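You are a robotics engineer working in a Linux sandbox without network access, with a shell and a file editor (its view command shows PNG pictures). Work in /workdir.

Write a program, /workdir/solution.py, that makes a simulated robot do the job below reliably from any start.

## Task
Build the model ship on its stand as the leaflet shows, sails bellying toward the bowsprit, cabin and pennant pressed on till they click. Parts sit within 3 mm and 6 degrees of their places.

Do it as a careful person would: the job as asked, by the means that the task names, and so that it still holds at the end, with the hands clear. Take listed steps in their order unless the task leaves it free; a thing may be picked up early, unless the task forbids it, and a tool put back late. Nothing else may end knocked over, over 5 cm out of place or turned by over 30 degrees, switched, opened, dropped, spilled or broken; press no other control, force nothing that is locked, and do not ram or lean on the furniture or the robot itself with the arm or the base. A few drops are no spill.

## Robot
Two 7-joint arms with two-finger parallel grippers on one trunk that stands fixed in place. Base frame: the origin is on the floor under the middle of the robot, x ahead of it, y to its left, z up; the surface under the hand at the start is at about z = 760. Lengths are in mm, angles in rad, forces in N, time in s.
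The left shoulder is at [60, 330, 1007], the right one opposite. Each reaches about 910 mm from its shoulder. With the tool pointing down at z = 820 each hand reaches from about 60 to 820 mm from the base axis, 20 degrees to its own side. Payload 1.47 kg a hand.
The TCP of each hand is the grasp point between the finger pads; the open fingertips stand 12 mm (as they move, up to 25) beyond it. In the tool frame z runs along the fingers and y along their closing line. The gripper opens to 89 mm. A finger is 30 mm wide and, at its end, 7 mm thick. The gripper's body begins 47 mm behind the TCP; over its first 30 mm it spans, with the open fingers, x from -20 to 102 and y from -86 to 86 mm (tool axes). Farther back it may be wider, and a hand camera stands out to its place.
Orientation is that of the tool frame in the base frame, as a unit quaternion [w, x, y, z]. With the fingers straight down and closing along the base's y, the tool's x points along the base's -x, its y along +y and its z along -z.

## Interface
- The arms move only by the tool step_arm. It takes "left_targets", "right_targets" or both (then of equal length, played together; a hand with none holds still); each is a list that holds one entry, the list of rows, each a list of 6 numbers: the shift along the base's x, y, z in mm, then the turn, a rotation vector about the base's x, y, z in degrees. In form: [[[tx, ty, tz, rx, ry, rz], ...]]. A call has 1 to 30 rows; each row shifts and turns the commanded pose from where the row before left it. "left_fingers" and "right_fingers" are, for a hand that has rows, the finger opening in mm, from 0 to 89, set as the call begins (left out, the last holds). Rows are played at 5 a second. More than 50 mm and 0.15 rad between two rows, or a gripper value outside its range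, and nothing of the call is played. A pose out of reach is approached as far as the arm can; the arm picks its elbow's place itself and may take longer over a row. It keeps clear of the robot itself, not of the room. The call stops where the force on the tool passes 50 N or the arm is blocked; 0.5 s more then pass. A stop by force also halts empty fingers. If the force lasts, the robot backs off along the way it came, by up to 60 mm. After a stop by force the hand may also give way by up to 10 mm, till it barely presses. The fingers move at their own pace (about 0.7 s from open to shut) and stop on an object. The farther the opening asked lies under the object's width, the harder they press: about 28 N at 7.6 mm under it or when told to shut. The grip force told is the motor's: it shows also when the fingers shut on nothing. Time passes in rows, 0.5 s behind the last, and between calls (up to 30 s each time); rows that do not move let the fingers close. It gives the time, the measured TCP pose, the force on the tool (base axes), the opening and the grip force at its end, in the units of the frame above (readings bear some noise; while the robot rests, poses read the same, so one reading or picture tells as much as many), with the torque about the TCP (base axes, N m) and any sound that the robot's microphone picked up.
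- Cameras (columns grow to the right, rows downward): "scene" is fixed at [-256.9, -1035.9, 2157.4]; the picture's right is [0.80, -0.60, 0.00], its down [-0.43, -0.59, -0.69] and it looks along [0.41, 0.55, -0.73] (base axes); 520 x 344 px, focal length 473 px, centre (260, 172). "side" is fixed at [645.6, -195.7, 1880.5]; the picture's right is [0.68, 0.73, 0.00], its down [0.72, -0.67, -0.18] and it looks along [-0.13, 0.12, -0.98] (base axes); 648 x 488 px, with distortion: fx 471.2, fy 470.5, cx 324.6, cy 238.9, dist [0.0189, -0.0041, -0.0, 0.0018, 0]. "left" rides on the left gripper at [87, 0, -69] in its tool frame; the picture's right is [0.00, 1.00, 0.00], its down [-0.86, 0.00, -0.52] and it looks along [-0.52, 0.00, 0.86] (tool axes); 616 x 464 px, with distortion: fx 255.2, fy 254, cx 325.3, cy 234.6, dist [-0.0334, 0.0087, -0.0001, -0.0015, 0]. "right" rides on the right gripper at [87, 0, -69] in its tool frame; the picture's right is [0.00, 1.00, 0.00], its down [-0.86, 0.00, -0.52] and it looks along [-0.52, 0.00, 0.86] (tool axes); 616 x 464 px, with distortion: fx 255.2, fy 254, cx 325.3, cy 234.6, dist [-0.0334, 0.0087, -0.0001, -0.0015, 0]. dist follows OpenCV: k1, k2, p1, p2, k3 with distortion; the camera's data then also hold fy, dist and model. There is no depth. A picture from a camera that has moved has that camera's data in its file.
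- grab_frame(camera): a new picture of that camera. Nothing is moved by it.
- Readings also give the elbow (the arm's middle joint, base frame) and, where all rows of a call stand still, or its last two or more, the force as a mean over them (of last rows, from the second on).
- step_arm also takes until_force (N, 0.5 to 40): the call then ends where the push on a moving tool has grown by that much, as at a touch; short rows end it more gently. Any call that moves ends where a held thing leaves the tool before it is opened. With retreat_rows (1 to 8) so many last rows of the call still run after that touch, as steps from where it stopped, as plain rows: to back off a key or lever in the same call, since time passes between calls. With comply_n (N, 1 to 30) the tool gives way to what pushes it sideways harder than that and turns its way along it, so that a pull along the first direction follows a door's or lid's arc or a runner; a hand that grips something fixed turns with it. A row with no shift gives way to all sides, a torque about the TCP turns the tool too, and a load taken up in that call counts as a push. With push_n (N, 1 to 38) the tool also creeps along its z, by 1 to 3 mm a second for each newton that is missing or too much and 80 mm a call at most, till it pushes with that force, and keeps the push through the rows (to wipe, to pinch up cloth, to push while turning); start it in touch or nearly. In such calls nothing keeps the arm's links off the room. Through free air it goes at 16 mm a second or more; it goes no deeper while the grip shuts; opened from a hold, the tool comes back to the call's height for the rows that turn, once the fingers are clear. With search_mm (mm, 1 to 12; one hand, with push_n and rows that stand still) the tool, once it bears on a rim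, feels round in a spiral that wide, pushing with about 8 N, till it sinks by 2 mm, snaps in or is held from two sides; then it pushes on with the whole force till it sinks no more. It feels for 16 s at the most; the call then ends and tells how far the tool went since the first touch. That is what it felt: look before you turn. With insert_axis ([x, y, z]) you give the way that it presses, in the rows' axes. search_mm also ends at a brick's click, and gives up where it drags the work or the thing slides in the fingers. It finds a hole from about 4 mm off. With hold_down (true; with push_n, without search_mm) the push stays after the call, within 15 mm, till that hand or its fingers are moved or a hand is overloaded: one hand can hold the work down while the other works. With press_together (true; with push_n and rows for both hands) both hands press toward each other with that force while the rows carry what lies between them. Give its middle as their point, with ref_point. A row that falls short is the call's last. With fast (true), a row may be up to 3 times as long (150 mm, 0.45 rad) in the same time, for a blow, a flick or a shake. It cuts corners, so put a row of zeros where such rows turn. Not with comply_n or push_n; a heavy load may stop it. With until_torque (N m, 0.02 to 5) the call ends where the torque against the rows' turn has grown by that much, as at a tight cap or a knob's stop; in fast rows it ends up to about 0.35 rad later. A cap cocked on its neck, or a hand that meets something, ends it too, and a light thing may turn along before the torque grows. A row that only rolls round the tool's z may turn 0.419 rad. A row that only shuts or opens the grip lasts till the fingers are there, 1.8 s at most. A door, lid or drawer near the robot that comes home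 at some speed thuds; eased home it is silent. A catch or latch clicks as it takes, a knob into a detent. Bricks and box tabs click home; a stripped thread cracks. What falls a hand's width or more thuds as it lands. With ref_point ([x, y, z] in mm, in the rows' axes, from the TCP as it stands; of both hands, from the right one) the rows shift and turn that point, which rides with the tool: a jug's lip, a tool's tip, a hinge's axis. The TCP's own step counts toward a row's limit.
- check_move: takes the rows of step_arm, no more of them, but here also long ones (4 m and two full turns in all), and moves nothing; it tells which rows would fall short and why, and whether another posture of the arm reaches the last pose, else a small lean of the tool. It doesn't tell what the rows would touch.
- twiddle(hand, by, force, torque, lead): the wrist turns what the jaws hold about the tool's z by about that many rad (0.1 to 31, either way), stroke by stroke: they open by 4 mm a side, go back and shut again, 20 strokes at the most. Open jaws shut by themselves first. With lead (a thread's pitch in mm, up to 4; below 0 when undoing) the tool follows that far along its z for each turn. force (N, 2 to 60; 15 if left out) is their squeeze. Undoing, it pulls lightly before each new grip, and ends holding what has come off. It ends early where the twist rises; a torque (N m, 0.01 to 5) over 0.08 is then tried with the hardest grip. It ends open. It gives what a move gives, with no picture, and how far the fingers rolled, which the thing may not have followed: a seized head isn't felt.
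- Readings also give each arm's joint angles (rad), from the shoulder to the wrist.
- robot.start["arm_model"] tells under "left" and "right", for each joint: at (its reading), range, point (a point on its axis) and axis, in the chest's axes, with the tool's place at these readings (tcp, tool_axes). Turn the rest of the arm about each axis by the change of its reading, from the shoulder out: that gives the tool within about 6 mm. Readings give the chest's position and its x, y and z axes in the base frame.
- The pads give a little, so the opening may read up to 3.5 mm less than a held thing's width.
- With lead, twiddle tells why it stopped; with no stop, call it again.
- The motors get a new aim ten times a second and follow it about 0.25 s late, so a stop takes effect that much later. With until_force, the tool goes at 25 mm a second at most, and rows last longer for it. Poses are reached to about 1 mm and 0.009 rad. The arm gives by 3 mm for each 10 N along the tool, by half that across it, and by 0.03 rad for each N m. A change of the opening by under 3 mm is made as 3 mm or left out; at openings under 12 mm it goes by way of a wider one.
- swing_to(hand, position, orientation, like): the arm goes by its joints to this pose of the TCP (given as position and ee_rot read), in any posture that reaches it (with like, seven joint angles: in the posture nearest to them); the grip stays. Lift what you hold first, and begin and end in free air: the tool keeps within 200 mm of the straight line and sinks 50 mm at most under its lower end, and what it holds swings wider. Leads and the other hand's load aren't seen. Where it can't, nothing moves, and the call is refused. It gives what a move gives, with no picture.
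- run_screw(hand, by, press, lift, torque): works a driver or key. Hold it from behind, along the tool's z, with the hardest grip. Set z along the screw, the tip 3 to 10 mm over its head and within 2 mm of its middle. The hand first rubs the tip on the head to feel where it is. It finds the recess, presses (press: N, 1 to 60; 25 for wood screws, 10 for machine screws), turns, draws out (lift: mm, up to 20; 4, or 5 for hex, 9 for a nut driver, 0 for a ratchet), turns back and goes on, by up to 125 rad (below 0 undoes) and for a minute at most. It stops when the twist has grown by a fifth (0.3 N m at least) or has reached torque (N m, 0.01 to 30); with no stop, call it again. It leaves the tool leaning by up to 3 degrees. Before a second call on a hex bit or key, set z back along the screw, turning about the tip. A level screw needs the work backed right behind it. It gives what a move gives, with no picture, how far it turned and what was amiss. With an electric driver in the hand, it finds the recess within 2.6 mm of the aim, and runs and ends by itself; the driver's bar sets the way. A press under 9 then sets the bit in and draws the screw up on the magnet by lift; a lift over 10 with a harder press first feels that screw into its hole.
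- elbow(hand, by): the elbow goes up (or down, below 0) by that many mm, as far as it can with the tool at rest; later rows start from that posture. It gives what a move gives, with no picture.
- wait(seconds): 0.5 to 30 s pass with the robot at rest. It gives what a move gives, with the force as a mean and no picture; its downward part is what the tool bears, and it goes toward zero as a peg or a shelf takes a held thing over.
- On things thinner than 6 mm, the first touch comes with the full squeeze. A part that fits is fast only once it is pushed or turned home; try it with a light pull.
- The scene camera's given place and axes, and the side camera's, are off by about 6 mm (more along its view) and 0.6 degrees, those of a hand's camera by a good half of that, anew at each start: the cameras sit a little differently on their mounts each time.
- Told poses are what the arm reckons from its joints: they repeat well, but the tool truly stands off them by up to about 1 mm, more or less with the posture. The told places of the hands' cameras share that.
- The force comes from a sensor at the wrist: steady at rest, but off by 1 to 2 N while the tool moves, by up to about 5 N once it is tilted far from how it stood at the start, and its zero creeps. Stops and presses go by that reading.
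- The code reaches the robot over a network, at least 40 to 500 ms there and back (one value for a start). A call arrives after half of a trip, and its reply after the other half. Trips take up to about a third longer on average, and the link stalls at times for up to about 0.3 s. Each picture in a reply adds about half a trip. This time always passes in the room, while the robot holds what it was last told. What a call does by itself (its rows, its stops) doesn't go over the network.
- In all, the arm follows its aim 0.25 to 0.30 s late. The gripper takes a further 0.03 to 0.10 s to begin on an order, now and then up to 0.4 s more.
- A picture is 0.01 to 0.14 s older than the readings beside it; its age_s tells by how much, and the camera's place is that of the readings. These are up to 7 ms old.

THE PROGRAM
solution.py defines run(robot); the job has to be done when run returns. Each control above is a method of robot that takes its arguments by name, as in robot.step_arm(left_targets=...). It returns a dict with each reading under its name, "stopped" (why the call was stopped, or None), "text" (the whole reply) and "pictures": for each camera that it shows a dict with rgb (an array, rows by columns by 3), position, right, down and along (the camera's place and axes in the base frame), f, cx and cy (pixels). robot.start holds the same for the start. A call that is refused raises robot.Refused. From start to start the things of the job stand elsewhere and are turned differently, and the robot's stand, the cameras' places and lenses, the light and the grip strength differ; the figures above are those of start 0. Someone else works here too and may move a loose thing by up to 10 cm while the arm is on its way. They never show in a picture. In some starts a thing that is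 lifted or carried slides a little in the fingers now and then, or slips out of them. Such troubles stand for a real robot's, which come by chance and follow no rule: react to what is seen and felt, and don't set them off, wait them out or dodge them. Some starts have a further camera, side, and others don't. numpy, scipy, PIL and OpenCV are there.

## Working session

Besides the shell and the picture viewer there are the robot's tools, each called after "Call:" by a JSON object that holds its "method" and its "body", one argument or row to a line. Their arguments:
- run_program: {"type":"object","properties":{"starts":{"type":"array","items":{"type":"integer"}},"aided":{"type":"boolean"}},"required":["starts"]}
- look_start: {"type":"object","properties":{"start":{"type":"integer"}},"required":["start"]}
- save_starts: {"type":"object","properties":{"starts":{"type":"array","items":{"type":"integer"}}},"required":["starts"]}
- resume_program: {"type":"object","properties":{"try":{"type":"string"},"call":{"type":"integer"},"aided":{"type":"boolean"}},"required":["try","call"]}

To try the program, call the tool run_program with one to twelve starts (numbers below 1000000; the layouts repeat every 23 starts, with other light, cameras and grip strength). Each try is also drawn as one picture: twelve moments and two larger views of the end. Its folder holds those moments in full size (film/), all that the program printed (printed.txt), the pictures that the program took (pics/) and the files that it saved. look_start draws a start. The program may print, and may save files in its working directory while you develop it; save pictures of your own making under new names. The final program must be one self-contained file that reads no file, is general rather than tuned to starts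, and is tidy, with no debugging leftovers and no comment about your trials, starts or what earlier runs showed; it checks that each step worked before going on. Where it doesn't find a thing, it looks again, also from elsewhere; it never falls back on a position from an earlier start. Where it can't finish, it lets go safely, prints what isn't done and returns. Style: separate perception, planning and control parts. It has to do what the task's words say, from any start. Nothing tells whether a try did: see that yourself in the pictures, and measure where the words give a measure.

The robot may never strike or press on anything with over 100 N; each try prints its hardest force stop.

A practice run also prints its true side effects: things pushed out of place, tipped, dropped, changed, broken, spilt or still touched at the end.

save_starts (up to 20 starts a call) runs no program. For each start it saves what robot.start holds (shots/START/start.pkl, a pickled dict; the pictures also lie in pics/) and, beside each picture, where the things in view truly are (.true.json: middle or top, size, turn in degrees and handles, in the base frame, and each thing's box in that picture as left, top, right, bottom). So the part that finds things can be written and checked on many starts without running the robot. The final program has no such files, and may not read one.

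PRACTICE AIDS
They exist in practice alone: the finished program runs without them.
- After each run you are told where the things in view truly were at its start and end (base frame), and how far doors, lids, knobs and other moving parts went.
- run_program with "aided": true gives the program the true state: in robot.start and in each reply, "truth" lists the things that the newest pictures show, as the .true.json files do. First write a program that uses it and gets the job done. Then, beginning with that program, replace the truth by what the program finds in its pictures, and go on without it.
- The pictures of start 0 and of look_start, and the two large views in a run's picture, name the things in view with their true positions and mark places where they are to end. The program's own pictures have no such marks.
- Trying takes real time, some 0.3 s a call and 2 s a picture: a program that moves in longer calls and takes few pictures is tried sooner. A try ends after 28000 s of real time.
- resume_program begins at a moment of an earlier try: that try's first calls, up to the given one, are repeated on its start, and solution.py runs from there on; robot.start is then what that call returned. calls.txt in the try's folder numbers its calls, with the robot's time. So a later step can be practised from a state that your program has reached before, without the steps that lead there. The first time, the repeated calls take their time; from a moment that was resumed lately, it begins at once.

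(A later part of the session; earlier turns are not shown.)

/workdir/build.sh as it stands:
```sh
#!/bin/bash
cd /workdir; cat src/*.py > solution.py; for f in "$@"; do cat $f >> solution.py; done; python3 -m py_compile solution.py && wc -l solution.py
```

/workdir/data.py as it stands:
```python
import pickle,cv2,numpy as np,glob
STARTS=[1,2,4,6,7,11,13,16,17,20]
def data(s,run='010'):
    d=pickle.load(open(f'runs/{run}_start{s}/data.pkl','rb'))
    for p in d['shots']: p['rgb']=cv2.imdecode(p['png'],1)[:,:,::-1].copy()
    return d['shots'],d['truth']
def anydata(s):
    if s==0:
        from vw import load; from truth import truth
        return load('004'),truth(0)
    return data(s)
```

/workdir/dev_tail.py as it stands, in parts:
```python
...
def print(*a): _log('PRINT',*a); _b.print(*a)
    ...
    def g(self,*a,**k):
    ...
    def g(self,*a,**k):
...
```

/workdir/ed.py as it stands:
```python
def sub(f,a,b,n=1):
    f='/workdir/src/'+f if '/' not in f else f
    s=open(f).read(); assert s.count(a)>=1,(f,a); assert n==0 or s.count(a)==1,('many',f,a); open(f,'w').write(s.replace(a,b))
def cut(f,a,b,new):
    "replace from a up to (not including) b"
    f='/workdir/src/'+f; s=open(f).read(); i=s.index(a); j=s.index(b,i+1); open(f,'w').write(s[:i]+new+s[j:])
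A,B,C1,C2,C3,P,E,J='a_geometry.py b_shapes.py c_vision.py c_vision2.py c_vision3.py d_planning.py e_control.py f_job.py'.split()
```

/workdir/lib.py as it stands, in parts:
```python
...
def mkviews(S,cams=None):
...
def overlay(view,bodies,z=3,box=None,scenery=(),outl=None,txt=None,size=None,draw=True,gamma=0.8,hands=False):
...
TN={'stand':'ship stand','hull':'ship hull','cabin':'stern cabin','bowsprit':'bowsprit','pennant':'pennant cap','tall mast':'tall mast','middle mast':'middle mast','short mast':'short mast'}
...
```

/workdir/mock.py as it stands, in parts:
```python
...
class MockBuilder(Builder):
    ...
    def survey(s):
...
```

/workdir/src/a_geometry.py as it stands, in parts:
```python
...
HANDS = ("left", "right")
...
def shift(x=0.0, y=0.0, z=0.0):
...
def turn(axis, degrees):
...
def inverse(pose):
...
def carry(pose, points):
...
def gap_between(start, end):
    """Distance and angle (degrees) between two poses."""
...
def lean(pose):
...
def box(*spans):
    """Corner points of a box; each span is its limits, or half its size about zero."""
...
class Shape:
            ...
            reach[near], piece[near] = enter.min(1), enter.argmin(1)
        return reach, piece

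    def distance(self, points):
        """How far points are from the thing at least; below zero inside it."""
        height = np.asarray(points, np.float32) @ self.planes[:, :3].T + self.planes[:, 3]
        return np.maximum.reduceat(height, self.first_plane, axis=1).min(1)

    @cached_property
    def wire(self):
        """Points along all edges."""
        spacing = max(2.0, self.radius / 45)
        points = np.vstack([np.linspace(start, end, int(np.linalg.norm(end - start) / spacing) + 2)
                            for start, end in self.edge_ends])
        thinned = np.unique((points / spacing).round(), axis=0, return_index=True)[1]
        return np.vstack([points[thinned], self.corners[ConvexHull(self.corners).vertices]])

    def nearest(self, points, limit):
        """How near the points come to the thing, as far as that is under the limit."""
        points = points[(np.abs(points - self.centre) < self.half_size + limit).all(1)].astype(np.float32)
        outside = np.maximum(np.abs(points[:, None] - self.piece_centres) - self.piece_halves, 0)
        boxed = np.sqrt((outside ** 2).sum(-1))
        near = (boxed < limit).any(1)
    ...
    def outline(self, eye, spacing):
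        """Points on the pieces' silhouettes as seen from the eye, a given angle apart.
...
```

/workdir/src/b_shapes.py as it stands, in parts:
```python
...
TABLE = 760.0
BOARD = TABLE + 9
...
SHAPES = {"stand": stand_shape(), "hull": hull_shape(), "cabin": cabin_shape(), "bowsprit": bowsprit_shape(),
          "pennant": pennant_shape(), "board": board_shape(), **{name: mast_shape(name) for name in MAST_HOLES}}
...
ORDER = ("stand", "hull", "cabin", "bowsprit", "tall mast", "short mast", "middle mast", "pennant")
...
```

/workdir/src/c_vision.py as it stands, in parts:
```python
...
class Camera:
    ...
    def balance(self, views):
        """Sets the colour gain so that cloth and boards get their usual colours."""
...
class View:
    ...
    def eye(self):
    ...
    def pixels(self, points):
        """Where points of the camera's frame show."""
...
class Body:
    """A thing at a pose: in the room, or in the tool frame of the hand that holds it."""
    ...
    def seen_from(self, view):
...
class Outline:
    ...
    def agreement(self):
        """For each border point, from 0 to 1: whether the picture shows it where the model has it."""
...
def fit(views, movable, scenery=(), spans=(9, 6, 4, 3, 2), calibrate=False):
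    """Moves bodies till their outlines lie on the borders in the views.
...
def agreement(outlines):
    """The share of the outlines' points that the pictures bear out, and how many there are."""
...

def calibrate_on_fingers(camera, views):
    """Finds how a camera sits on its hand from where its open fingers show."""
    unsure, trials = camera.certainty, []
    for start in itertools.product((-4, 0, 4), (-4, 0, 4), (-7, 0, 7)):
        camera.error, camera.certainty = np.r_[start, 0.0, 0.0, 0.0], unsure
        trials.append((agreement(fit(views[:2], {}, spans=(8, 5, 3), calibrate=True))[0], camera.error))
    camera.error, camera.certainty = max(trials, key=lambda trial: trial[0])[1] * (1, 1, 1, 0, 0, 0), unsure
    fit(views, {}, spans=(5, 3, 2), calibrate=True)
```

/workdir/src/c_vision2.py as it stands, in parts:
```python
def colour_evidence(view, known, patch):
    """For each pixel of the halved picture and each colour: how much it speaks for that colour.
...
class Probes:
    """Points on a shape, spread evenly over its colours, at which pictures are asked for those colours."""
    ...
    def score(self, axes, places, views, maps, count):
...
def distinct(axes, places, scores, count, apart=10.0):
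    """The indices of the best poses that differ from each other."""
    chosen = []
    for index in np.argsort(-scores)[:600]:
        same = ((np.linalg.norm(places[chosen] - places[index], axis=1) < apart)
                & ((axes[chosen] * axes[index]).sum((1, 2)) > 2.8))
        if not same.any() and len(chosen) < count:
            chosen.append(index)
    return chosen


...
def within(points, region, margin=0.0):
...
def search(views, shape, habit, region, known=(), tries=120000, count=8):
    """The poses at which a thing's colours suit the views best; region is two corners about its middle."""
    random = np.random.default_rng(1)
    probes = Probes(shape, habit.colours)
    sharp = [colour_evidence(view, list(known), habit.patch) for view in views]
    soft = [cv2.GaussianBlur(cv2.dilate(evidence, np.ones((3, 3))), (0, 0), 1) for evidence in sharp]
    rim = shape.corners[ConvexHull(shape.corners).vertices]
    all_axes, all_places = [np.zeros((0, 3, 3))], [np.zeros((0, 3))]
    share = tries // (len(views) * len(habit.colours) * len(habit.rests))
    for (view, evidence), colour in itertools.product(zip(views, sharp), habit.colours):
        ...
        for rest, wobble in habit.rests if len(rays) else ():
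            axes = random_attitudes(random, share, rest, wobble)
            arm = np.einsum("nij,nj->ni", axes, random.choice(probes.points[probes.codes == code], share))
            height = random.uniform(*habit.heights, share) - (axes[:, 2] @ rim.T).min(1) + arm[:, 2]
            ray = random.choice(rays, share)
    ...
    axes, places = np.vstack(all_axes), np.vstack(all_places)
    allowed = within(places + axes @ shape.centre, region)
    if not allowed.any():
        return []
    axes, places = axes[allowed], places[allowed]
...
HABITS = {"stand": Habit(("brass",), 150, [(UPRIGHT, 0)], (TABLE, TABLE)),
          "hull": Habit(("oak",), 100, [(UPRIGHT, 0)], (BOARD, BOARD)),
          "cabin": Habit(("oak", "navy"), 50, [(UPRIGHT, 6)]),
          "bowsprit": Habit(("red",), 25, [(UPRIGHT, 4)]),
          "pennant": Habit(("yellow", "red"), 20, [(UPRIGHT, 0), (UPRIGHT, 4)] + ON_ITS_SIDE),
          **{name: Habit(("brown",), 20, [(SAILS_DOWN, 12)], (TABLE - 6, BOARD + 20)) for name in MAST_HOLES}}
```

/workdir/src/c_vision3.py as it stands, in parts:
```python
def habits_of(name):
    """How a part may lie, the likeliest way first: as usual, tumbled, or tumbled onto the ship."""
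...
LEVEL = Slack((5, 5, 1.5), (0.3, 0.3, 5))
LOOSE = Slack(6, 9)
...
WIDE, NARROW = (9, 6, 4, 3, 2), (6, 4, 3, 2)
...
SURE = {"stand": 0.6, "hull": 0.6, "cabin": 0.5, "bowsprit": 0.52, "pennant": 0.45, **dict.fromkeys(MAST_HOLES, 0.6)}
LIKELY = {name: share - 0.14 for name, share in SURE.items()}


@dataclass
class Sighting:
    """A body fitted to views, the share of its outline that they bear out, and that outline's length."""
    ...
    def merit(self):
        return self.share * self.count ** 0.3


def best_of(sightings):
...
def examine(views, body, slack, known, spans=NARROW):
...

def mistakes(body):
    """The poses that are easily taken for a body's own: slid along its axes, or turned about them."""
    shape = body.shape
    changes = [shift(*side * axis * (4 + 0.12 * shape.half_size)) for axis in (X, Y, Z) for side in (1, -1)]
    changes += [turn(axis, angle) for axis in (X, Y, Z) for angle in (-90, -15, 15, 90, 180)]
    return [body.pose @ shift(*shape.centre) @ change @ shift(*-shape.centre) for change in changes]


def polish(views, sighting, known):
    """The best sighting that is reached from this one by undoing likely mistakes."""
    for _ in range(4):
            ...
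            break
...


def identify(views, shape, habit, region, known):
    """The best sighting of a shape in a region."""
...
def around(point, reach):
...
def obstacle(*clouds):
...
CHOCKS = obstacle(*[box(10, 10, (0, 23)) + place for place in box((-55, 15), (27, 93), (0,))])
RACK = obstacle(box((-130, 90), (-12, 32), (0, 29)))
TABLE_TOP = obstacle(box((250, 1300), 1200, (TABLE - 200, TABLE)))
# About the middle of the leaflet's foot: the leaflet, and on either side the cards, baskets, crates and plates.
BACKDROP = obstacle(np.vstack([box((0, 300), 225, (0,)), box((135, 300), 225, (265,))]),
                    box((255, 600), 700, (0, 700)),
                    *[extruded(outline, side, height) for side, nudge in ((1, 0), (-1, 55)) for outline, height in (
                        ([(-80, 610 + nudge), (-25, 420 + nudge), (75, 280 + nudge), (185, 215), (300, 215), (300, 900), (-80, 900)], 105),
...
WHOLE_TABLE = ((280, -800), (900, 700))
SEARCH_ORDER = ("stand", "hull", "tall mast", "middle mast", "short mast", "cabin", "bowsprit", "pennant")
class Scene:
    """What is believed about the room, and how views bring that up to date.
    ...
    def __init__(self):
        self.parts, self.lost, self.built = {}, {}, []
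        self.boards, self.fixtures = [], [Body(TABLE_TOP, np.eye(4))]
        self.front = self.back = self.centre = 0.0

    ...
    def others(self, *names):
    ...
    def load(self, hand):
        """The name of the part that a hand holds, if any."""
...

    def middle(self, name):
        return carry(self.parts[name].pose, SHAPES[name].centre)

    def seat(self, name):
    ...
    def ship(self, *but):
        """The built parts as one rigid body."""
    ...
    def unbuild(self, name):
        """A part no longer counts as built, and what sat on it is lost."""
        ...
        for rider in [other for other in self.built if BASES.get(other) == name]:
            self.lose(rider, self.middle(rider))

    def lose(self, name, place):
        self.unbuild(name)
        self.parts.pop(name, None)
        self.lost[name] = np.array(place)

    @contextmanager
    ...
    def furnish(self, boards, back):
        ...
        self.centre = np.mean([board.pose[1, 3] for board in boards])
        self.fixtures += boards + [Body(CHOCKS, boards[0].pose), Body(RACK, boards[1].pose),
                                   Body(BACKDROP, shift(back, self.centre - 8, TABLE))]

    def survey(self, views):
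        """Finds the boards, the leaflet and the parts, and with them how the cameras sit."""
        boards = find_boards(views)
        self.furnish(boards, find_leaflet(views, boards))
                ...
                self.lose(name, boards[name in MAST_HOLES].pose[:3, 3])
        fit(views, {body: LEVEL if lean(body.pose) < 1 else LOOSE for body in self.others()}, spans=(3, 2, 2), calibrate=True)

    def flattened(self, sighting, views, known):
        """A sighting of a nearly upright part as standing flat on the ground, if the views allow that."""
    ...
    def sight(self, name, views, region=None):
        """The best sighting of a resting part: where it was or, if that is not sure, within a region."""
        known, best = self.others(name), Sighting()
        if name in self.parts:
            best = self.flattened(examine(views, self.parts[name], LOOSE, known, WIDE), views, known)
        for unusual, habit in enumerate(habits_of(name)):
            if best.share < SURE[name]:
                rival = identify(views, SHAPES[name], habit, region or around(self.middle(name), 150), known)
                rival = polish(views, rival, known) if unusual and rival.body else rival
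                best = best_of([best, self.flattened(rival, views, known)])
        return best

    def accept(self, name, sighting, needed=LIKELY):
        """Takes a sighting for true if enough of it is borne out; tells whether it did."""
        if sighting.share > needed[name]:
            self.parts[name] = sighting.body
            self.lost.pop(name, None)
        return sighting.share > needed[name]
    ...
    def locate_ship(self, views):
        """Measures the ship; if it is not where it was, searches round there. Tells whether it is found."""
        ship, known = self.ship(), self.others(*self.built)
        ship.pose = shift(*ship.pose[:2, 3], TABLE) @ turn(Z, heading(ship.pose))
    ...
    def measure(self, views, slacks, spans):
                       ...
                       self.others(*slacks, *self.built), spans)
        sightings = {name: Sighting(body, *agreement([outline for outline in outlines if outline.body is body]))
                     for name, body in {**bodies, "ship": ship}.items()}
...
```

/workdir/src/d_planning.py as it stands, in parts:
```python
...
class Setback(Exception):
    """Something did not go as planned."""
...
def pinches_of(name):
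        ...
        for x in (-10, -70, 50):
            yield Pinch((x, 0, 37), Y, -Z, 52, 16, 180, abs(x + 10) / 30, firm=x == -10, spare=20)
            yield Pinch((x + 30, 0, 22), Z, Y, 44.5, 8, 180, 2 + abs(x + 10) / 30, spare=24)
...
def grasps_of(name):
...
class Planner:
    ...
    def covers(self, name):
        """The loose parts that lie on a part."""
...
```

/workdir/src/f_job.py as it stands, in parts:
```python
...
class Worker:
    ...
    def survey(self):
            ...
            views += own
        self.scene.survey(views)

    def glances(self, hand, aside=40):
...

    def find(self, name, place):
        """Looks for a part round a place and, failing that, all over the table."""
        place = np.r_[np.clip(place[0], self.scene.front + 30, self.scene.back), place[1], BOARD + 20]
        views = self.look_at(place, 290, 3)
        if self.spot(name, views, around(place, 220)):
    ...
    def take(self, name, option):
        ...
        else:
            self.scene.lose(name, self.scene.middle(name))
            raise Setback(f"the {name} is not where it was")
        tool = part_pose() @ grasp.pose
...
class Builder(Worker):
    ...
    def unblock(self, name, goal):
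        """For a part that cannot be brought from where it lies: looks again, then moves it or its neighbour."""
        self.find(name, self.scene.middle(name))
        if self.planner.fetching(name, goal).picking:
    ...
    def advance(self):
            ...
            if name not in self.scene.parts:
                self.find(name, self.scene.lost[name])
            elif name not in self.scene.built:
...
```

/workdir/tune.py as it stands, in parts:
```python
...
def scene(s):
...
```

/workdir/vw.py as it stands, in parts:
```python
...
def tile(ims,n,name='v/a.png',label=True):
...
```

View /workdir/v/a.png

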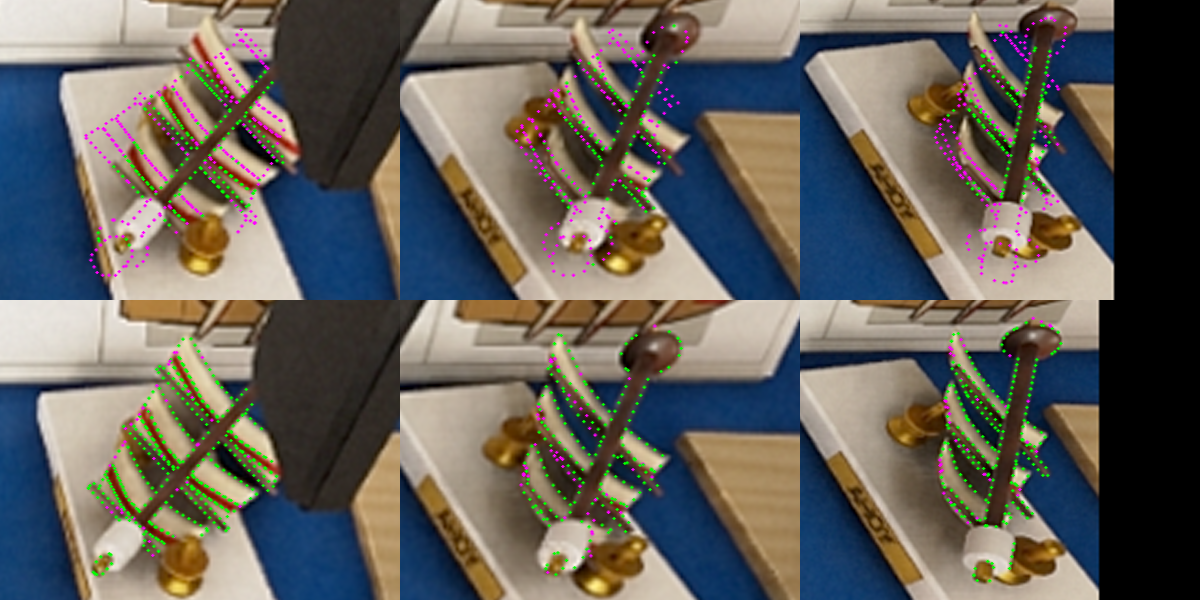

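```bash
cd /workdir && export OMP_NUM_THREADS=1 OPENBLAS_NUM_THREADS=1; cat > t28.py <<'EOF'
from lib import *
from data import *
ims=[]
for s in (4,11,16,17):
    S,T=data(s); V,C=mkviews(S); L=pickle.load(open(f'v/label{s}.pkl','rb'))
    for h in HANDS: C[h].balance([v for v,x in zip(V,S) if v.hand==h and x['tag']=='survey']); C[h].error=L['err'][h].copy()
    n='pennant'; P=L['poses'][n]; sh=SHAPES[n]; known=[Body(SHAPES[k],L['poses'][k]) for k in ORDER[:-1]]
    vs=[v for v,x in zip(V,S) if 'penn' in x['tag']]
    t=examine(vs,Body(sh,P),LOOSE,known); print(s,'true %.2f/%d'%(t.share,t.count),T[TN[n]]['centre'],carry(P,sh.centre),[round(np.linalg.norm(v.eye()[:3,3]-P[:3,3])) for v in vs],lean(P))
    for hb in habits_of(n)[:2]:
        R=search(vs,sh,hb,around(P[:3,3],150),known); Sx=[examine(vs,Body(sh,p),LOOSE,known) for p,_ in R]
        print('  ',['%d,%d>%.2f/%d %d,%d'%(*gap_between(P,p),x.share,x.count,*gap_between(P,x.body.pose)) for (p,s),x in zip(R,Sx)][:6])
        p=polish(vs,best_of(Sx),known); print('   pol %.2f/%d %d,%d'%(p.share,p.count,*gap_between(P,p.body.pose)))
    ims+=[overlay(v,[b],size=(300,250),scenery=known) for b in (t.body,p.body) for v in vs[:2]]
tile(ims,4)
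EOF
python3 t28.py
```

```text
4 true 0.72/112 [620.0, 470.0, 765.0] [617.42 470.29 765.32] [229, 249] 90.75349988384258
   ['7,153>0.25/105 6,152', '11,179>0.23/91 11,179', '3,62>0.52/94 2,62', '3,125>0.39/87 6,119', '5,95>0.46/95 2,95', '4,16>0.72/110 1,4']
   pol 0.72/110 1,4
   ['5,144>0.27/101 5,145', '6,89>0.53/92 5,89', '4,65>0.53/87 5,65', '10,175>0.27/87 11,173', '11,107>0.30/90 11,111', '9,170>0.24/110 5,169']
   pol 0.75/74 1,99
11 true 0.56/114 [682.0, 337.0, 765.0] [679.77 336.64 765.31] [223, 247] 90.08530680549869
   ['17,117>0.16/91 18,118', '4,125>0.26/91 3,124', '13,177>0.16/112 13,176', '1,55>0.42/97 3,50', '13,151>0.13/113 12,150', '4,24>0.53/114 3,11']
   pol 0.55/115 1,3
   ['17,117>0.15/90 19,118', '7,145>0.23/100 6,147', '1,48>0.43/91 2,41', '12,176>0.16/113 11,176', '11,106>0.26/85 12,108', '8,79>0.33/97 8,72']
   pol 0.56/115 1,3
16 true 0.52/90 [417.0, 349.0, 777.0] [416.81 349.11 777.75] [238, 250] 89.64751863922938
   ['8,111>0.23/91 10,115', '6,26>0.17/95 5,22', '7,92>0.25/84 6,89', '2,58>0.20/97 3,61', '11,152>0.19/85 10,150', '9,127>0.20/91 9,127']
   pol 0.29/82 7,78
   ['9,103>0.25/81 8,99', '4,177>0.32/90 4,172', '8,122>0.29/84 7,119', '4,64>0.18/93 3,66', '6,114>0.26/83 6,112', '8,88>0.26/85 8,82']
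   pol 0.37/89 4,167
17 true 0.77/117 [639.0, 17.0, 765.0] [640.04  16.83 765.03] [217, 225] 90.91409129407388
   ['3,101>0.60/101 0,100', '10,125>0.28/90 10,123', '10,91>0.20/96 11,94', '11,40>0.70/99 4,39', '8,99>0.35/90 9,103', '2,108>0.47/107 3,108']
   pol 0.79/114 2,7
   ['5,87>0.62/87 4,77', '7,37>0.73/102 2,30', '3,104>0.63/100 0,103', '10,92>0.22/95 10,95', '12,122>0.30/95 10,121', '4,130>0.46/104 4,132']
   pol 0.79/115 3,5
```

View /workdir/v/a.png

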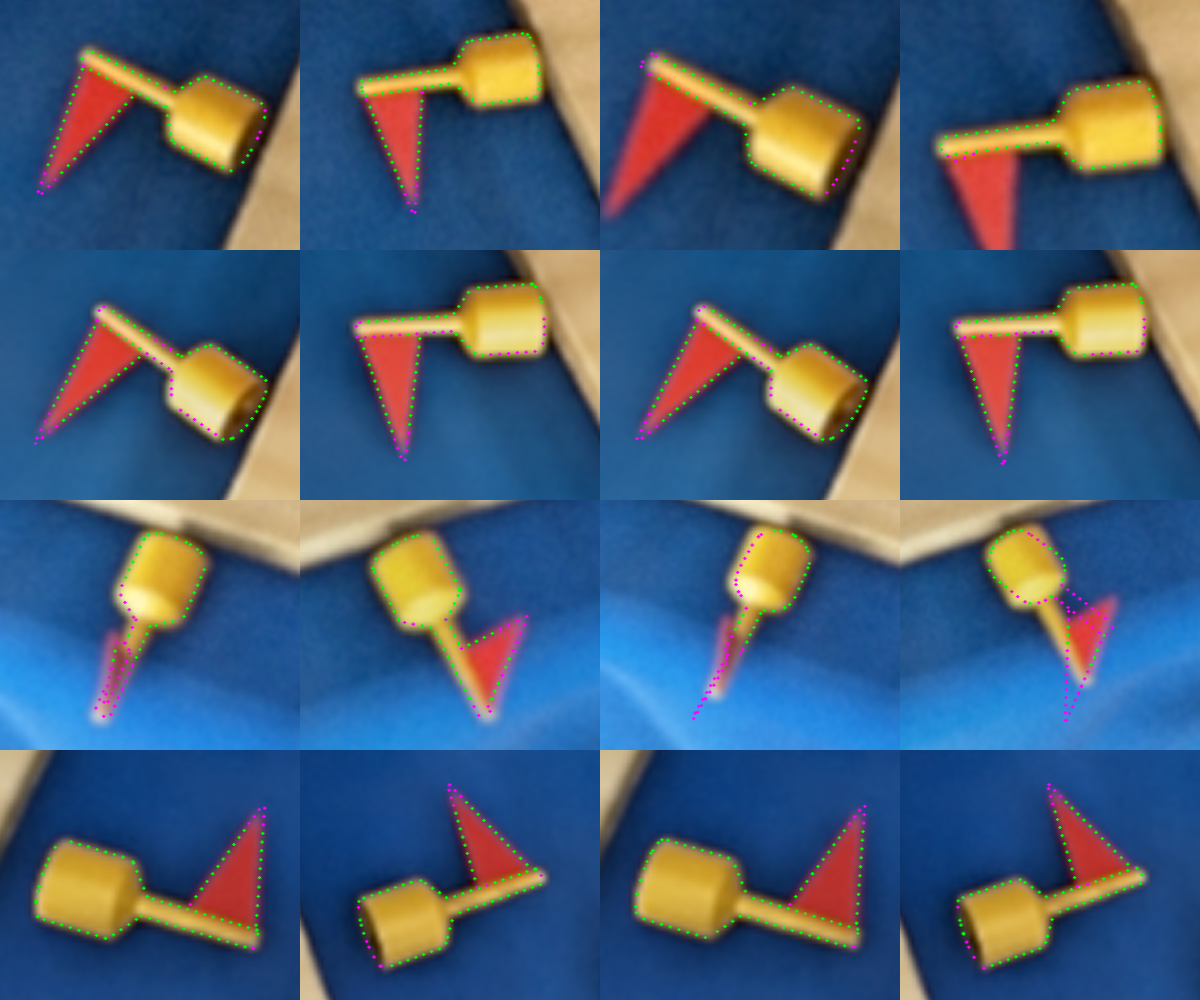

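```bash
cd /workdir && export OMP_NUM_THREADS=1 OPENBLAS_NUM_THREADS=1; python3 - <<'EOF'
from ed import *
sub(A,"""    @cached_property
    def wire(self):""","""    @cached_property
    def bulk(self):
        \"\"\"About where the thing's centre of mass is.\"\"\"
        return np.average(self.piece_centres, 0, [ConvexHull(piece.points).volume for piece in self.pieces])

    @cached_property
    def wire(self):""")
sub(C3,"self.share * self.count ** 0.3","self.share * np.sqrt(self.count)")
cut(C3,"def mistakes(","def polish(",'''def mistakes(body):
    """The poses that are easily taken for a body's own: slid along its axes, or turned about its bulk."""
    shape = body.shape
    changes = [shift(*side * axis * (3 + 0.12 * shape.half_size)) for axis in (X, Y, Z) for side in (1, -1)]
    changes += [turn(axis, angle) for axis in (X, Y, Z) for angle in (-90, -20, 20, 90, 180)]
    changes += [turn(Z, angle) for angle in (-135, -50, 50, 135)]
    return [body.pose @ shift(*shape.bulk) @ change @ shift(*-shape.bulk) for change in changes]


''')
cut(C3,"        known, best = self.others(name), Sighting()","    def accept(",'''        known, best = self.others(name), Sighting()

        def better(sighting):
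            if sighting.body and (sighting.share < SURE[name] or sighting.count < PLENTY):
                sighting = polish(views, sighting, known)
            return best_of([best, self.flattened(sighting, views, known)])

        if name in self.parts:
            best = better(examine(views, self.parts[name], LOOSE, known, WIDE))
        for habit in habits_of(name):
            if best.share < SURE[name]:
                best = better(identify(views, SHAPES[name], habit, region or around(self.middle(name), 150), known))
        return best

''')
sub(C3,"""LIKELY = {name: share - 0.14 for name, share in SURE.items()}
""","""LIKELY = {name: share - 0.14 for name, share in SURE.items()}
# So many points of outline leave no doubt which way round a part lies.
PLENTY = 500
""")
EOF
cat > t29.py <<'EOF'
from lib import *
from data import *
from multiprocessing import Pool
def one(s):
    S,T=data(s); V,C=mkviews(S); L=pickle.load(open(f'v/label{s}.pkl','rb')); out=[]
    for h in HANDS: C[h].balance([v for v,x in zip(V,S) if v.hand==h and x['tag']=='survey']); C[h].error=L['err'][h].copy()
    n='pennant'; P=L['poses'][n]; sh=SHAPES[n]
    sc=Scene(); sc.furnish([Body(SHAPES['board'],L['poses'][k]) for k in 'AB'],800); sc.parts={k:Body(SHAPES[k],L['poses'][k]) for k in ORDER[:-1]}
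    for tag,reg in (('penn',around(P[:3,3],150)),('survey',WHOLE_TABLE)):
        vs=[v for v,x in zip(V,S) if tag in x['tag']]; t=time.time(); tr=examine(vs,Body(sh,P),LOOSE,sc.others())
        p=sc.sight(n,vs,reg); out.append('%s true %.2f/%d got %.2f/%d %d,%d %.0fs'%(tag,tr.share,tr.count,p.share,p.count,*gap_between(P,p.body.pose),time.time()-t))
    return s,out
if __name__=='__main__':
    for o in Pool(2).imap(one,STARTS): print(o)
EOF
python3 t29.py
```

```text
(1, ['penn true 0.78/85 got 0.76/87 0,2 1s', 'survey true 0.54/154 got 0.58/155 1,1 3s'])
(2, ['penn true 0.62/100 got 0.62/103 0,0 1s', 'survey true 0.47/92 got 0.46/94 0,5 3s'])
(4, ['penn true 0.72/112 got 0.72/110 1,4 1s', 'survey true 0.54/102 got 0.56/102 1,8 3s'])
(6, ['penn true 0.64/91 got 0.64/90 0,0 1s', 'survey true 0.56/114 got 0.54/116 0,0 3s'])
(7, ['penn true 0.74/93 got 0.73/94 1,0 2s', 'survey true 0.56/148 got 0.57/147 0,2 4s'])
(11, ['penn true 0.56/114 got 0.56/114 1,2 2s', 'survey true 0.54/129 got 0.37/101 613,168 11s'])
(13, ['penn true 0.70/95 got 0.69/92 0,0 1s', 'survey true 0.60/115 got 0.59/116 0,0 3s'])
(16, ['penn true 0.52/90 got 0.50/92 0,2 4s', 'survey true 0.46/52 got 0.43/59 0,23 11s'])
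(17, ['penn true 0.77/117 got 0.79/115 3,5 2s', 'survey true 0.63/198 got 0.63/197 1,4 5s'])
(20, ['penn true 0.54/103 got 0.54/101 0,1 1s', 'survey true 0.53/158 got 0.52/158 1,1 3s'])
```

```bash
cd /workdir && export OMP_NUM_THREADS=1 OPENBLAS_NUM_THREADS=1; cat > t30.py <<'EOF'
from lib import *
from data import *
s=11
S,T=data(s); V,C=mkviews(S); L=pickle.load(open(f'v/label{s}.pkl','rb')); out=[]
for h in HANDS: C[h].balance([v for v,x in zip(V,S) if v.hand==h and x['tag']=='survey']); C[h].error=L['err'][h].copy()
n='pennant'; P=L['poses'][n]; sh=SHAPES[n]; known=[Body(SHAPES[k],L['poses'][k]) for k in ORDER[:-1]]
vs=[v for v,x in zip(V,S) if 'survey' in x['tag']]
R=search(vs,sh,HABITS[n],WHOLE_TABLE,known)
for p,sc in R: print(p[:3,3],round(sc,2),round(lean(p)))
pr=Probes(sh,('yellow','red')); sharp=[colour_evidence(v,known,20) for v in vs]
print(P[:3,3],pr.score(P[None,:3,:3],P[None,:3,3],vs,sharp,120))
b=Body(sh,R[0][0]); t=Body(sh,P)
tile([overlay(v,[x],size=(250,250),scenery=known,box=np.r_[v.pixels(carry(x.seen_from(v),sh.centre))-50,v.pixels(carry(x.seen_from(v),sh.centre))+50]) for x in (b,t) for v in vs if v.covers(v.pixels(carry(x.seen_from(v),sh.centre)),5)],5)
EOF
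python3 t30.py
```

```text
[ 871.97 -281.62  790.58] 0.21 93
[ 913.85 -264.68  772.78] 0.21 77
[ 874.55 -281.43  794.49] 0.21 119
[ 874.23 -261.01  787.27] 0.2 87
[ 891.15 -263.17  783.03] 0.2 79
[ 876.67 -263.79  790.13] 0.19 103
[ 895.64 -278.3   779.46] 0.19 83
[ 881.53 -285.1   784.11] 0.19 83
[685.21 314.74 767.56] [0.02]
```

View /workdir/v/a.png

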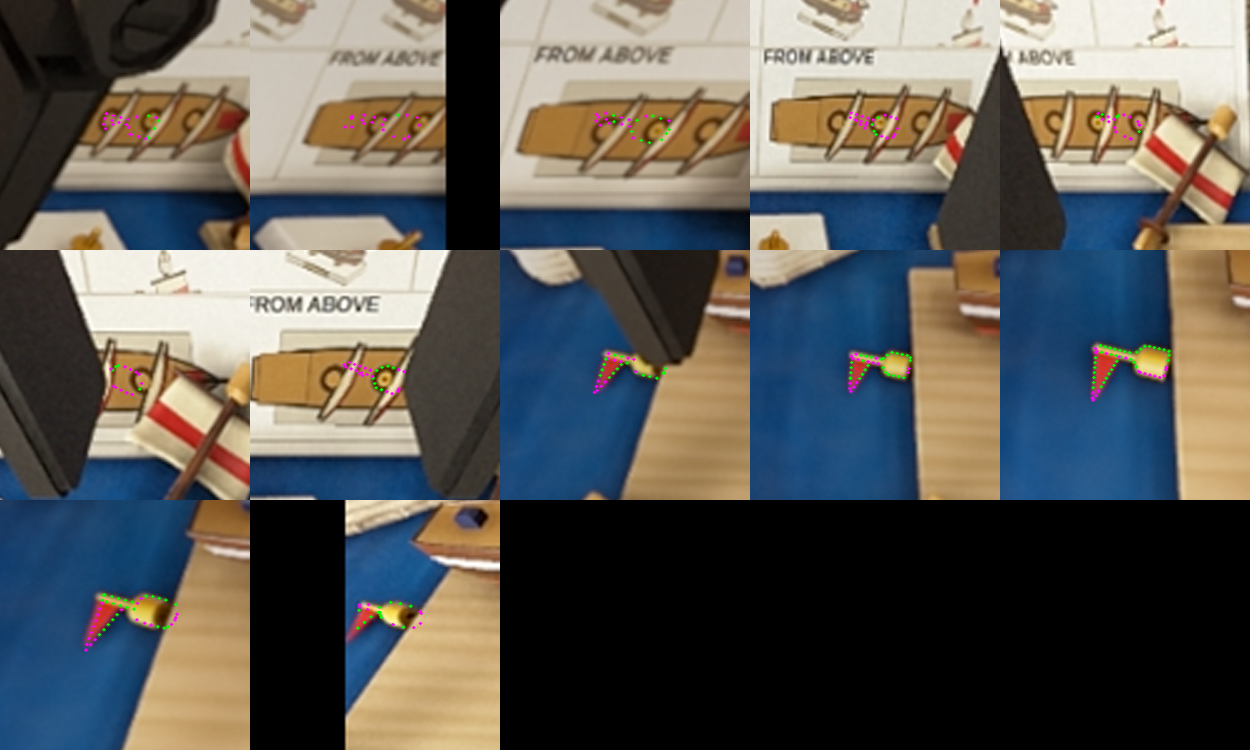

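```bash
cd /workdir && export OMP_NUM_THREADS=1 OPENBLAS_NUM_THREADS=1; python3 - <<'EOF'
from ed import *
sub(C2,"""    allowed = within(places + axes @ shape.centre, region)
    if not allowed.any():
""","""    middles = places + axes @ shape.bulk
    allowed = within(middles, region)
    for body in known:
        inner = carry(inverse(body.pose), middles)
        near = np.flatnonzero((np.abs(inner - body.shape.centre) < body.shape.half_size).all(1) & allowed)
        for part in np.array_split(near, len(near) // 2000 + 1):
            allowed[part] = body.shape.distance(inner[part]) > 0
    if not allowed.any():
""")
sub(C2,'''    """The poses at which a thing's colours suit the views best; region is two corners about its middle."""''',
 '''    """The poses at which a thing's colours suit the views best, within a region and outside the known things."""''')
sub(C2,"""        same = ((np.linalg.norm(places[chosen] - places[index], axis=1) < apart)
                & ((axes[chosen] * axes[index]).sum((1, 2)) > 2.8))
        if not same.any() and len(chosen) < count:
""","""        distances = np.linalg.norm(places[chosen] - places[index], axis=1)
        same = (distances < apart) & ((axes[chosen] * axes[index]).sum((1, 2)) > 2.8)
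        if not same.any() and len(chosen) < count and (distances < 4 * apart).sum() < 0.6 * count:
""")
sub(C2,'"""The indices of the best poses that differ from each other."""','"""The indices of the best poses that differ from each other and do not all crowd in one place."""')
sub(C2,"np.argsort(-scores)[:600]","np.argsort(-scores)[:1500]")
sub(C3,"""BACKDROP = obstacle(np.vstack([box((0, 300), 225, (0,)), box((135, 300), 225, (265,))]),
                    box((255, 600), 700, (0, 700)),
""","""LEAFLET = obstacle(np.vstack([box((0, 300), 225, (0,)), box((135, 300), 225, (265,))]))
BACKDROP = obstacle(LEAFLET.corners, box((255, 600), 700, (0, 700)),
""")
sub(C3,"""        self.boards, self.fixtures = [], [Body(TABLE_TOP, np.eye(4))]
""","""        self.boards, self.leaflet, self.fixtures = [], None, [Body(TABLE_TOP, np.eye(4))]
""")
sub(C3,"""        self.fixtures += boards + [Body(CHOCKS, boards[0].pose), Body(RACK, boards[1].pose),
                                   Body(BACKDROP, shift(back, self.centre - 8, TABLE))]
""","""        self.leaflet = Body(LEAFLET, shift(back, self.centre - 8, TABLE))
        self.fixtures += boards + [Body(CHOCKS, boards[0].pose), Body(RACK, boards[1].pose), Body(BACKDROP, self.leaflet.pose)]
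""")
sub(C3,"known, best = self.others(name), Sighting()","known, best = self.others(name) + [self.leaflet], Sighting()")
sub(C3,"ship, known = self.ship(), self.others(*self.built)","ship, known = self.ship(), self.others(*self.built) + [self.leaflet]")
s=open('t29.py').read().replace("for k in 'AB'],800)","for k in 'AB'],pickle.load(open(f'v/scene{s}.pkl','rb'))['back'])"); open('t29.py','w').write(s)
EOF
python3 t29.py; python3 tsurvey.py
```

```text
(1, ['penn true 0.78/85 got 0.77/86 0,2 2s', 'survey true 0.54/154 got 0.57/157 1,1 4s'])
(2, ['penn true 0.62/100 got 0.62/103 0,0 2s', 'survey true 0.47/92 got 0.48/92 0,0 4s'])
(4, ['penn true 0.72/112 got 0.72/112 1,4 2s', 'survey true 0.54/102 got 0.58/101 1,7 3s'])
(6, ['penn true 0.64/91 got 0.64/90 0,0 1s', 'survey true 0.56/114 got 0.55/115 0,0 2s'])
(7, ['penn true 0.74/93 got 0.73/94 1,0 2s', 'survey true 0.56/148 got 0.57/147 0,2 4s'])
(11, ['penn true 0.56/114 got 0.55/116 1,4 2s', 'survey true 0.54/129 got 0.51/133 2,17 4s'])
(13, ['penn true 0.70/95 got 0.69/92 0,0 2s', 'survey true 0.60/115 got 0.60/117 0,0 2s'])
(16, ['penn true 0.52/90 got 0.52/89 0,0 2s', 'survey true 0.46/52 got 0.32/111 545,145 13s'])
(17, ['penn true 0.77/117 got 0.78/116 3,5 2s', 'survey true 0.63/198 got 0.63/197 1,4 5s'])
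(20, ['penn true 0.54/103 got 0.54/100 0,1 2s', 'survey true 0.53/158 got 0.51/159 1,0 3s'])
1 st 2.4/1 q0.77 hu 1.5/0 q0.73 ca 0.7/0 q0.63 bo 0.6/0 q0.57 ta 0.9/0 q0.74 sh 0.9/0 q0.73 mi 1.5/0 q0.63 pe 1.9/0 q0.55 30s
2 st 2.4/0 q0.81 hu 2.0/0 q0.73 ca 2.6/0 q0.59 bo 2.1/0 q0.58 ta 1.5/0 q0.88 sh 1.8/0 q0.82 mi 1.5/0 q0.86 pe 1.7/1 q0.49 24s
4 st 1.0/1 q0.88 hu 1.2/0 q0.71 ca 1.6/0 q0.72 bo 1.0/0 q0.69 ta 1.4/0 q0.76 sh 1.1/0 q0.78 mi 1.2/0 q0.80 pe 4.3/7 q0.54 31s
6 st 1.0/0 q0.80 hu 0.5/0 q0.68 ca 0.5/1 q0.56 bo 0.8/0 q0.55 ta 0.7/0 q0.76 sh 0.5/0 q0.77 mi 0.5/0 q0.76 pe 0.9/1 q0.55 33s
7 st 1.6/0 q0.87 hu 1.1/0 q0.77 ca 1.4/0 q0.69 bo 1.0/0 q0.64 ta 0.7/0 q0.86 sh 0.8/0 q0.79 mi 1.0/0 q0.80 pe 1.1/1 q0.54 32s
11 st 1.8/1 q0.73 hu 1.5/0 q0.73 ca 2.0/0 q0.51 bo 1.2/0 q0.71 ta 0.7/0 q0.81 sh 2.2/0 q0.73 mi 1.2/0 q0.73 pe 1.7/4 q0.53 30s
13 st 1.4/1 q0.72 hu 0.8/0 q0.75 ca 0.7/0 q0.66 bo 0.7/0 q0.65 ta 13.9/180 q0.70 sh 1.1/0 q0.64 mi 1.2/0 q0.66 pe 0.9/0 q0.59 47s
16 st 1.5/0 q0.81 hu 0.8/0 q0.68 ca 1.9/1 q0.63 bo 1.1/0 q0.66 ta 0.7/0 q0.76 sh 0.7/0 q0.74 mi 0.6/0 q0.70 pe LOST 41s
17 st 2.3/1 q0.89 hu 2.1/0 q0.74 ca 1.7/0 q0.71 bo 1.6/0 q0.67 ta 2.1/0 q0.73 sh 2.2/0 q0.76 mi 2.3/0 q0.78 pe 2.5/5 q0.62 32s
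20 st 2.8/1 q0.86 hu 2.5/0 q0.70 ca 2.7/0 q0.63 bo 2.5/0 q0.63 ta 3.5/0 q0.66 sh 2.8/0 q0.75 mi 2.7/0 q0.78 pe 2.6/0 q0.52 31s
```

```bash
cd /workdir && export OMP_NUM_THREADS=1 OPENBLAS_NUM_THREADS=1; python3 - <<'EOF'
from ed import *
sub(C3,'''        """Finds the boards, the leaflet and the parts, and with them how the cameras sit."""
''','''        """Finds the boards, the leaflet and the parts, and with them how the cameras sit. Gives the parts in doubt."""
''')
sub(C3,"""        fit(views, {body: LEVEL if lean(body.pose) < 1 else LOOSE for body in self.others()}, spans=(3, 2, 2), calibrate=True)
""","""        outlines = fit(views, {body: LEVEL if lean(body.pose) < 1 else LOOSE for body in self.others()}, spans=(3, 2, 2), calibrate=True)
        return [name for name in SEARCH_ORDER if agreement(outlines_of(self.parts.get(name), outlines))[0] < SURE[name]]
""")
sub(C3,"agreement([outline for outline in outlines if outline.body is body])","agreement(outlines_of(body, outlines))")
sub(C1,"def calibrate_on_fingers(",'''def outlines_of(body, outlines):
    return [outline for outline in outlines if outline.body is body]


def calibrate_on_fingers(''')
sub(C3,"""    def middle(self, name):
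        return carry(self.parts[name].pose, SHAPES[name].centre)
""","""    def middle(self, name):
        return carry(self.parts[name].pose, SHAPES[name].centre) if name in self.parts else self.lost[name]
""")
sub(J,"""        self.scene.survey(views)
""","""        for name in self.scene.survey(views):
            with suppress(Setback):
                self.find(name)
""")
sub(J,'''    def find(self, name, place):
        """Looks for a part round a place and, failing that, all over the table."""
        place = np.r_[np.clip(place[0], self.scene.front + 30, self.scene.back), place[1], BOARD + 20]
''','''    def find(self, name):
        """Looks for a part round where it was and, failing that, all over the table."""
        x, y, _ = self.scene.middle(name)
        place = np.array([np.clip(x, self.scene.front + 30, self.scene.back), y, BOARD + 20])
''')
sub(J,"self.find(name, self.scene.middle(name))","self.find(name)")
sub(J,"self.find(name, self.scene.lost[name])","self.find(name)")
sub(J,"""            self.scene.lose(name, self.scene.middle(name))
            raise Setback(f"the {name} is not where it was")""","""            self.scene.lose(name)
            raise Setback(f"the {name} is not where it was")""")
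sub(J,"self.scene.lose(name, self.scene.middle(name))","self.scene.lose(name)",0)
sub(C3,"self.lose(rider, self.middle(rider))","self.lose(rider)")
sub(C3,"""    def lose(self, name, place):
        self.unbuild(name)
        self.parts.pop(name, None)
        self.lost[name] = np.array(place)
""","""    def lose(self, name, place=None):
        self.lost[name] = self.middle(name) if place is None else place
        self.unbuild(name)
        self.parts.pop(name, None)
""")
EOF
./build.sh dev_tail.py; python3 mock.py 2 | cut -c1-300
```

```text
2508 solution.py
2 [577. -99.] st:R0.6 ASIDE( hu:L2.2) ASIDE( hu:L2.0 [Setback: there is no spot for the hull.['bring', 'unblock', 'lay_aside', 'lay_aside', 'layby']] ASIDE( [Setback: there is no spot for the hull.['bring', 'lay_aside', 'lay_aside', 'layby']] ASIDE() ASIDE( hu:L2.1) ASIDE( hu:L2.1) ASIDE( hu:L2.2) A
```

```bash
cd /workdir && export OMP_NUM_THREADS=1 OPENBLAS_NUM_THREADS=1; python3 - <<'EOF'
from ed import *
sub(P,"Y, -Z, 52, 16, 180, abs(x + 10) / 30, firm=x == -10, spare=20)","Y, -Z, 55, 16, 180, abs(x + 10) / 30, firm=x == -10, spare=18)")
EOF
python3 - <<'EOF'
from lib import *
for n in ORDER:
    G=grasps_of(n); print(n,len(G),Counter((g.width,g.firm) for g in G))
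EOF
./build.sh dev_tail.py; python3 mock.py 2 | cut -c1-300
```

```text
stand 12 Counter({(84, True): 12})
hull 175 Counter({(55, False): 82, (44.5, False): 71, (55, True): 22})
cabin 288 Counter({(25.9, False): 104, (44.7, False): 40, (47.1, False): 40, (44.7, True): 26, (41.7, False): 26, (47.1, True): 26, (44.1, False): 26})
bowsprit 150 Counter({(4.4, False): 52, (17.7, False): 40, (16.5, False): 32, (17.7, True): 26})
tall mast 667 Counter({(24.1, False): 283, (16, True): 212, (16, False): 84, (7.6, False): 48, (10.1, False): 36, (7.2, False): 4})
short mast 670 Counter({(24.1, False): 294, (16, True): 210, (16, False): 80, (7.6, False): 48, (10.1, False): 36, (7.2, False): 2})
middle mast 668 Counter({(24.1, False): 287, (16, True): 210, (16, False): 83, (7.6, False): 48, (10.1, False): 36, (7.2, False): 4})
pennant 452 Counter({(14.8, False): 356, (14.8, True): 58, (3.2, True): 26, (3.2, False): 12})
2508 solution.py
2 [577. -99.] st:R0.6 hu:L0.1/0.1 ca:L0.8/0.2 bo:R0.9/0.8 ta:R1.5w7.6 >:L0.2@504,-339,909/0.2 sh:R1.3w7.6 >:L0.2@537,-351,914/0.2 mi:R1.7w7.6 >:L0.8@541,-307,935/0.8 pe:R1.2/1.0 [OK] 291 calls 116s
```

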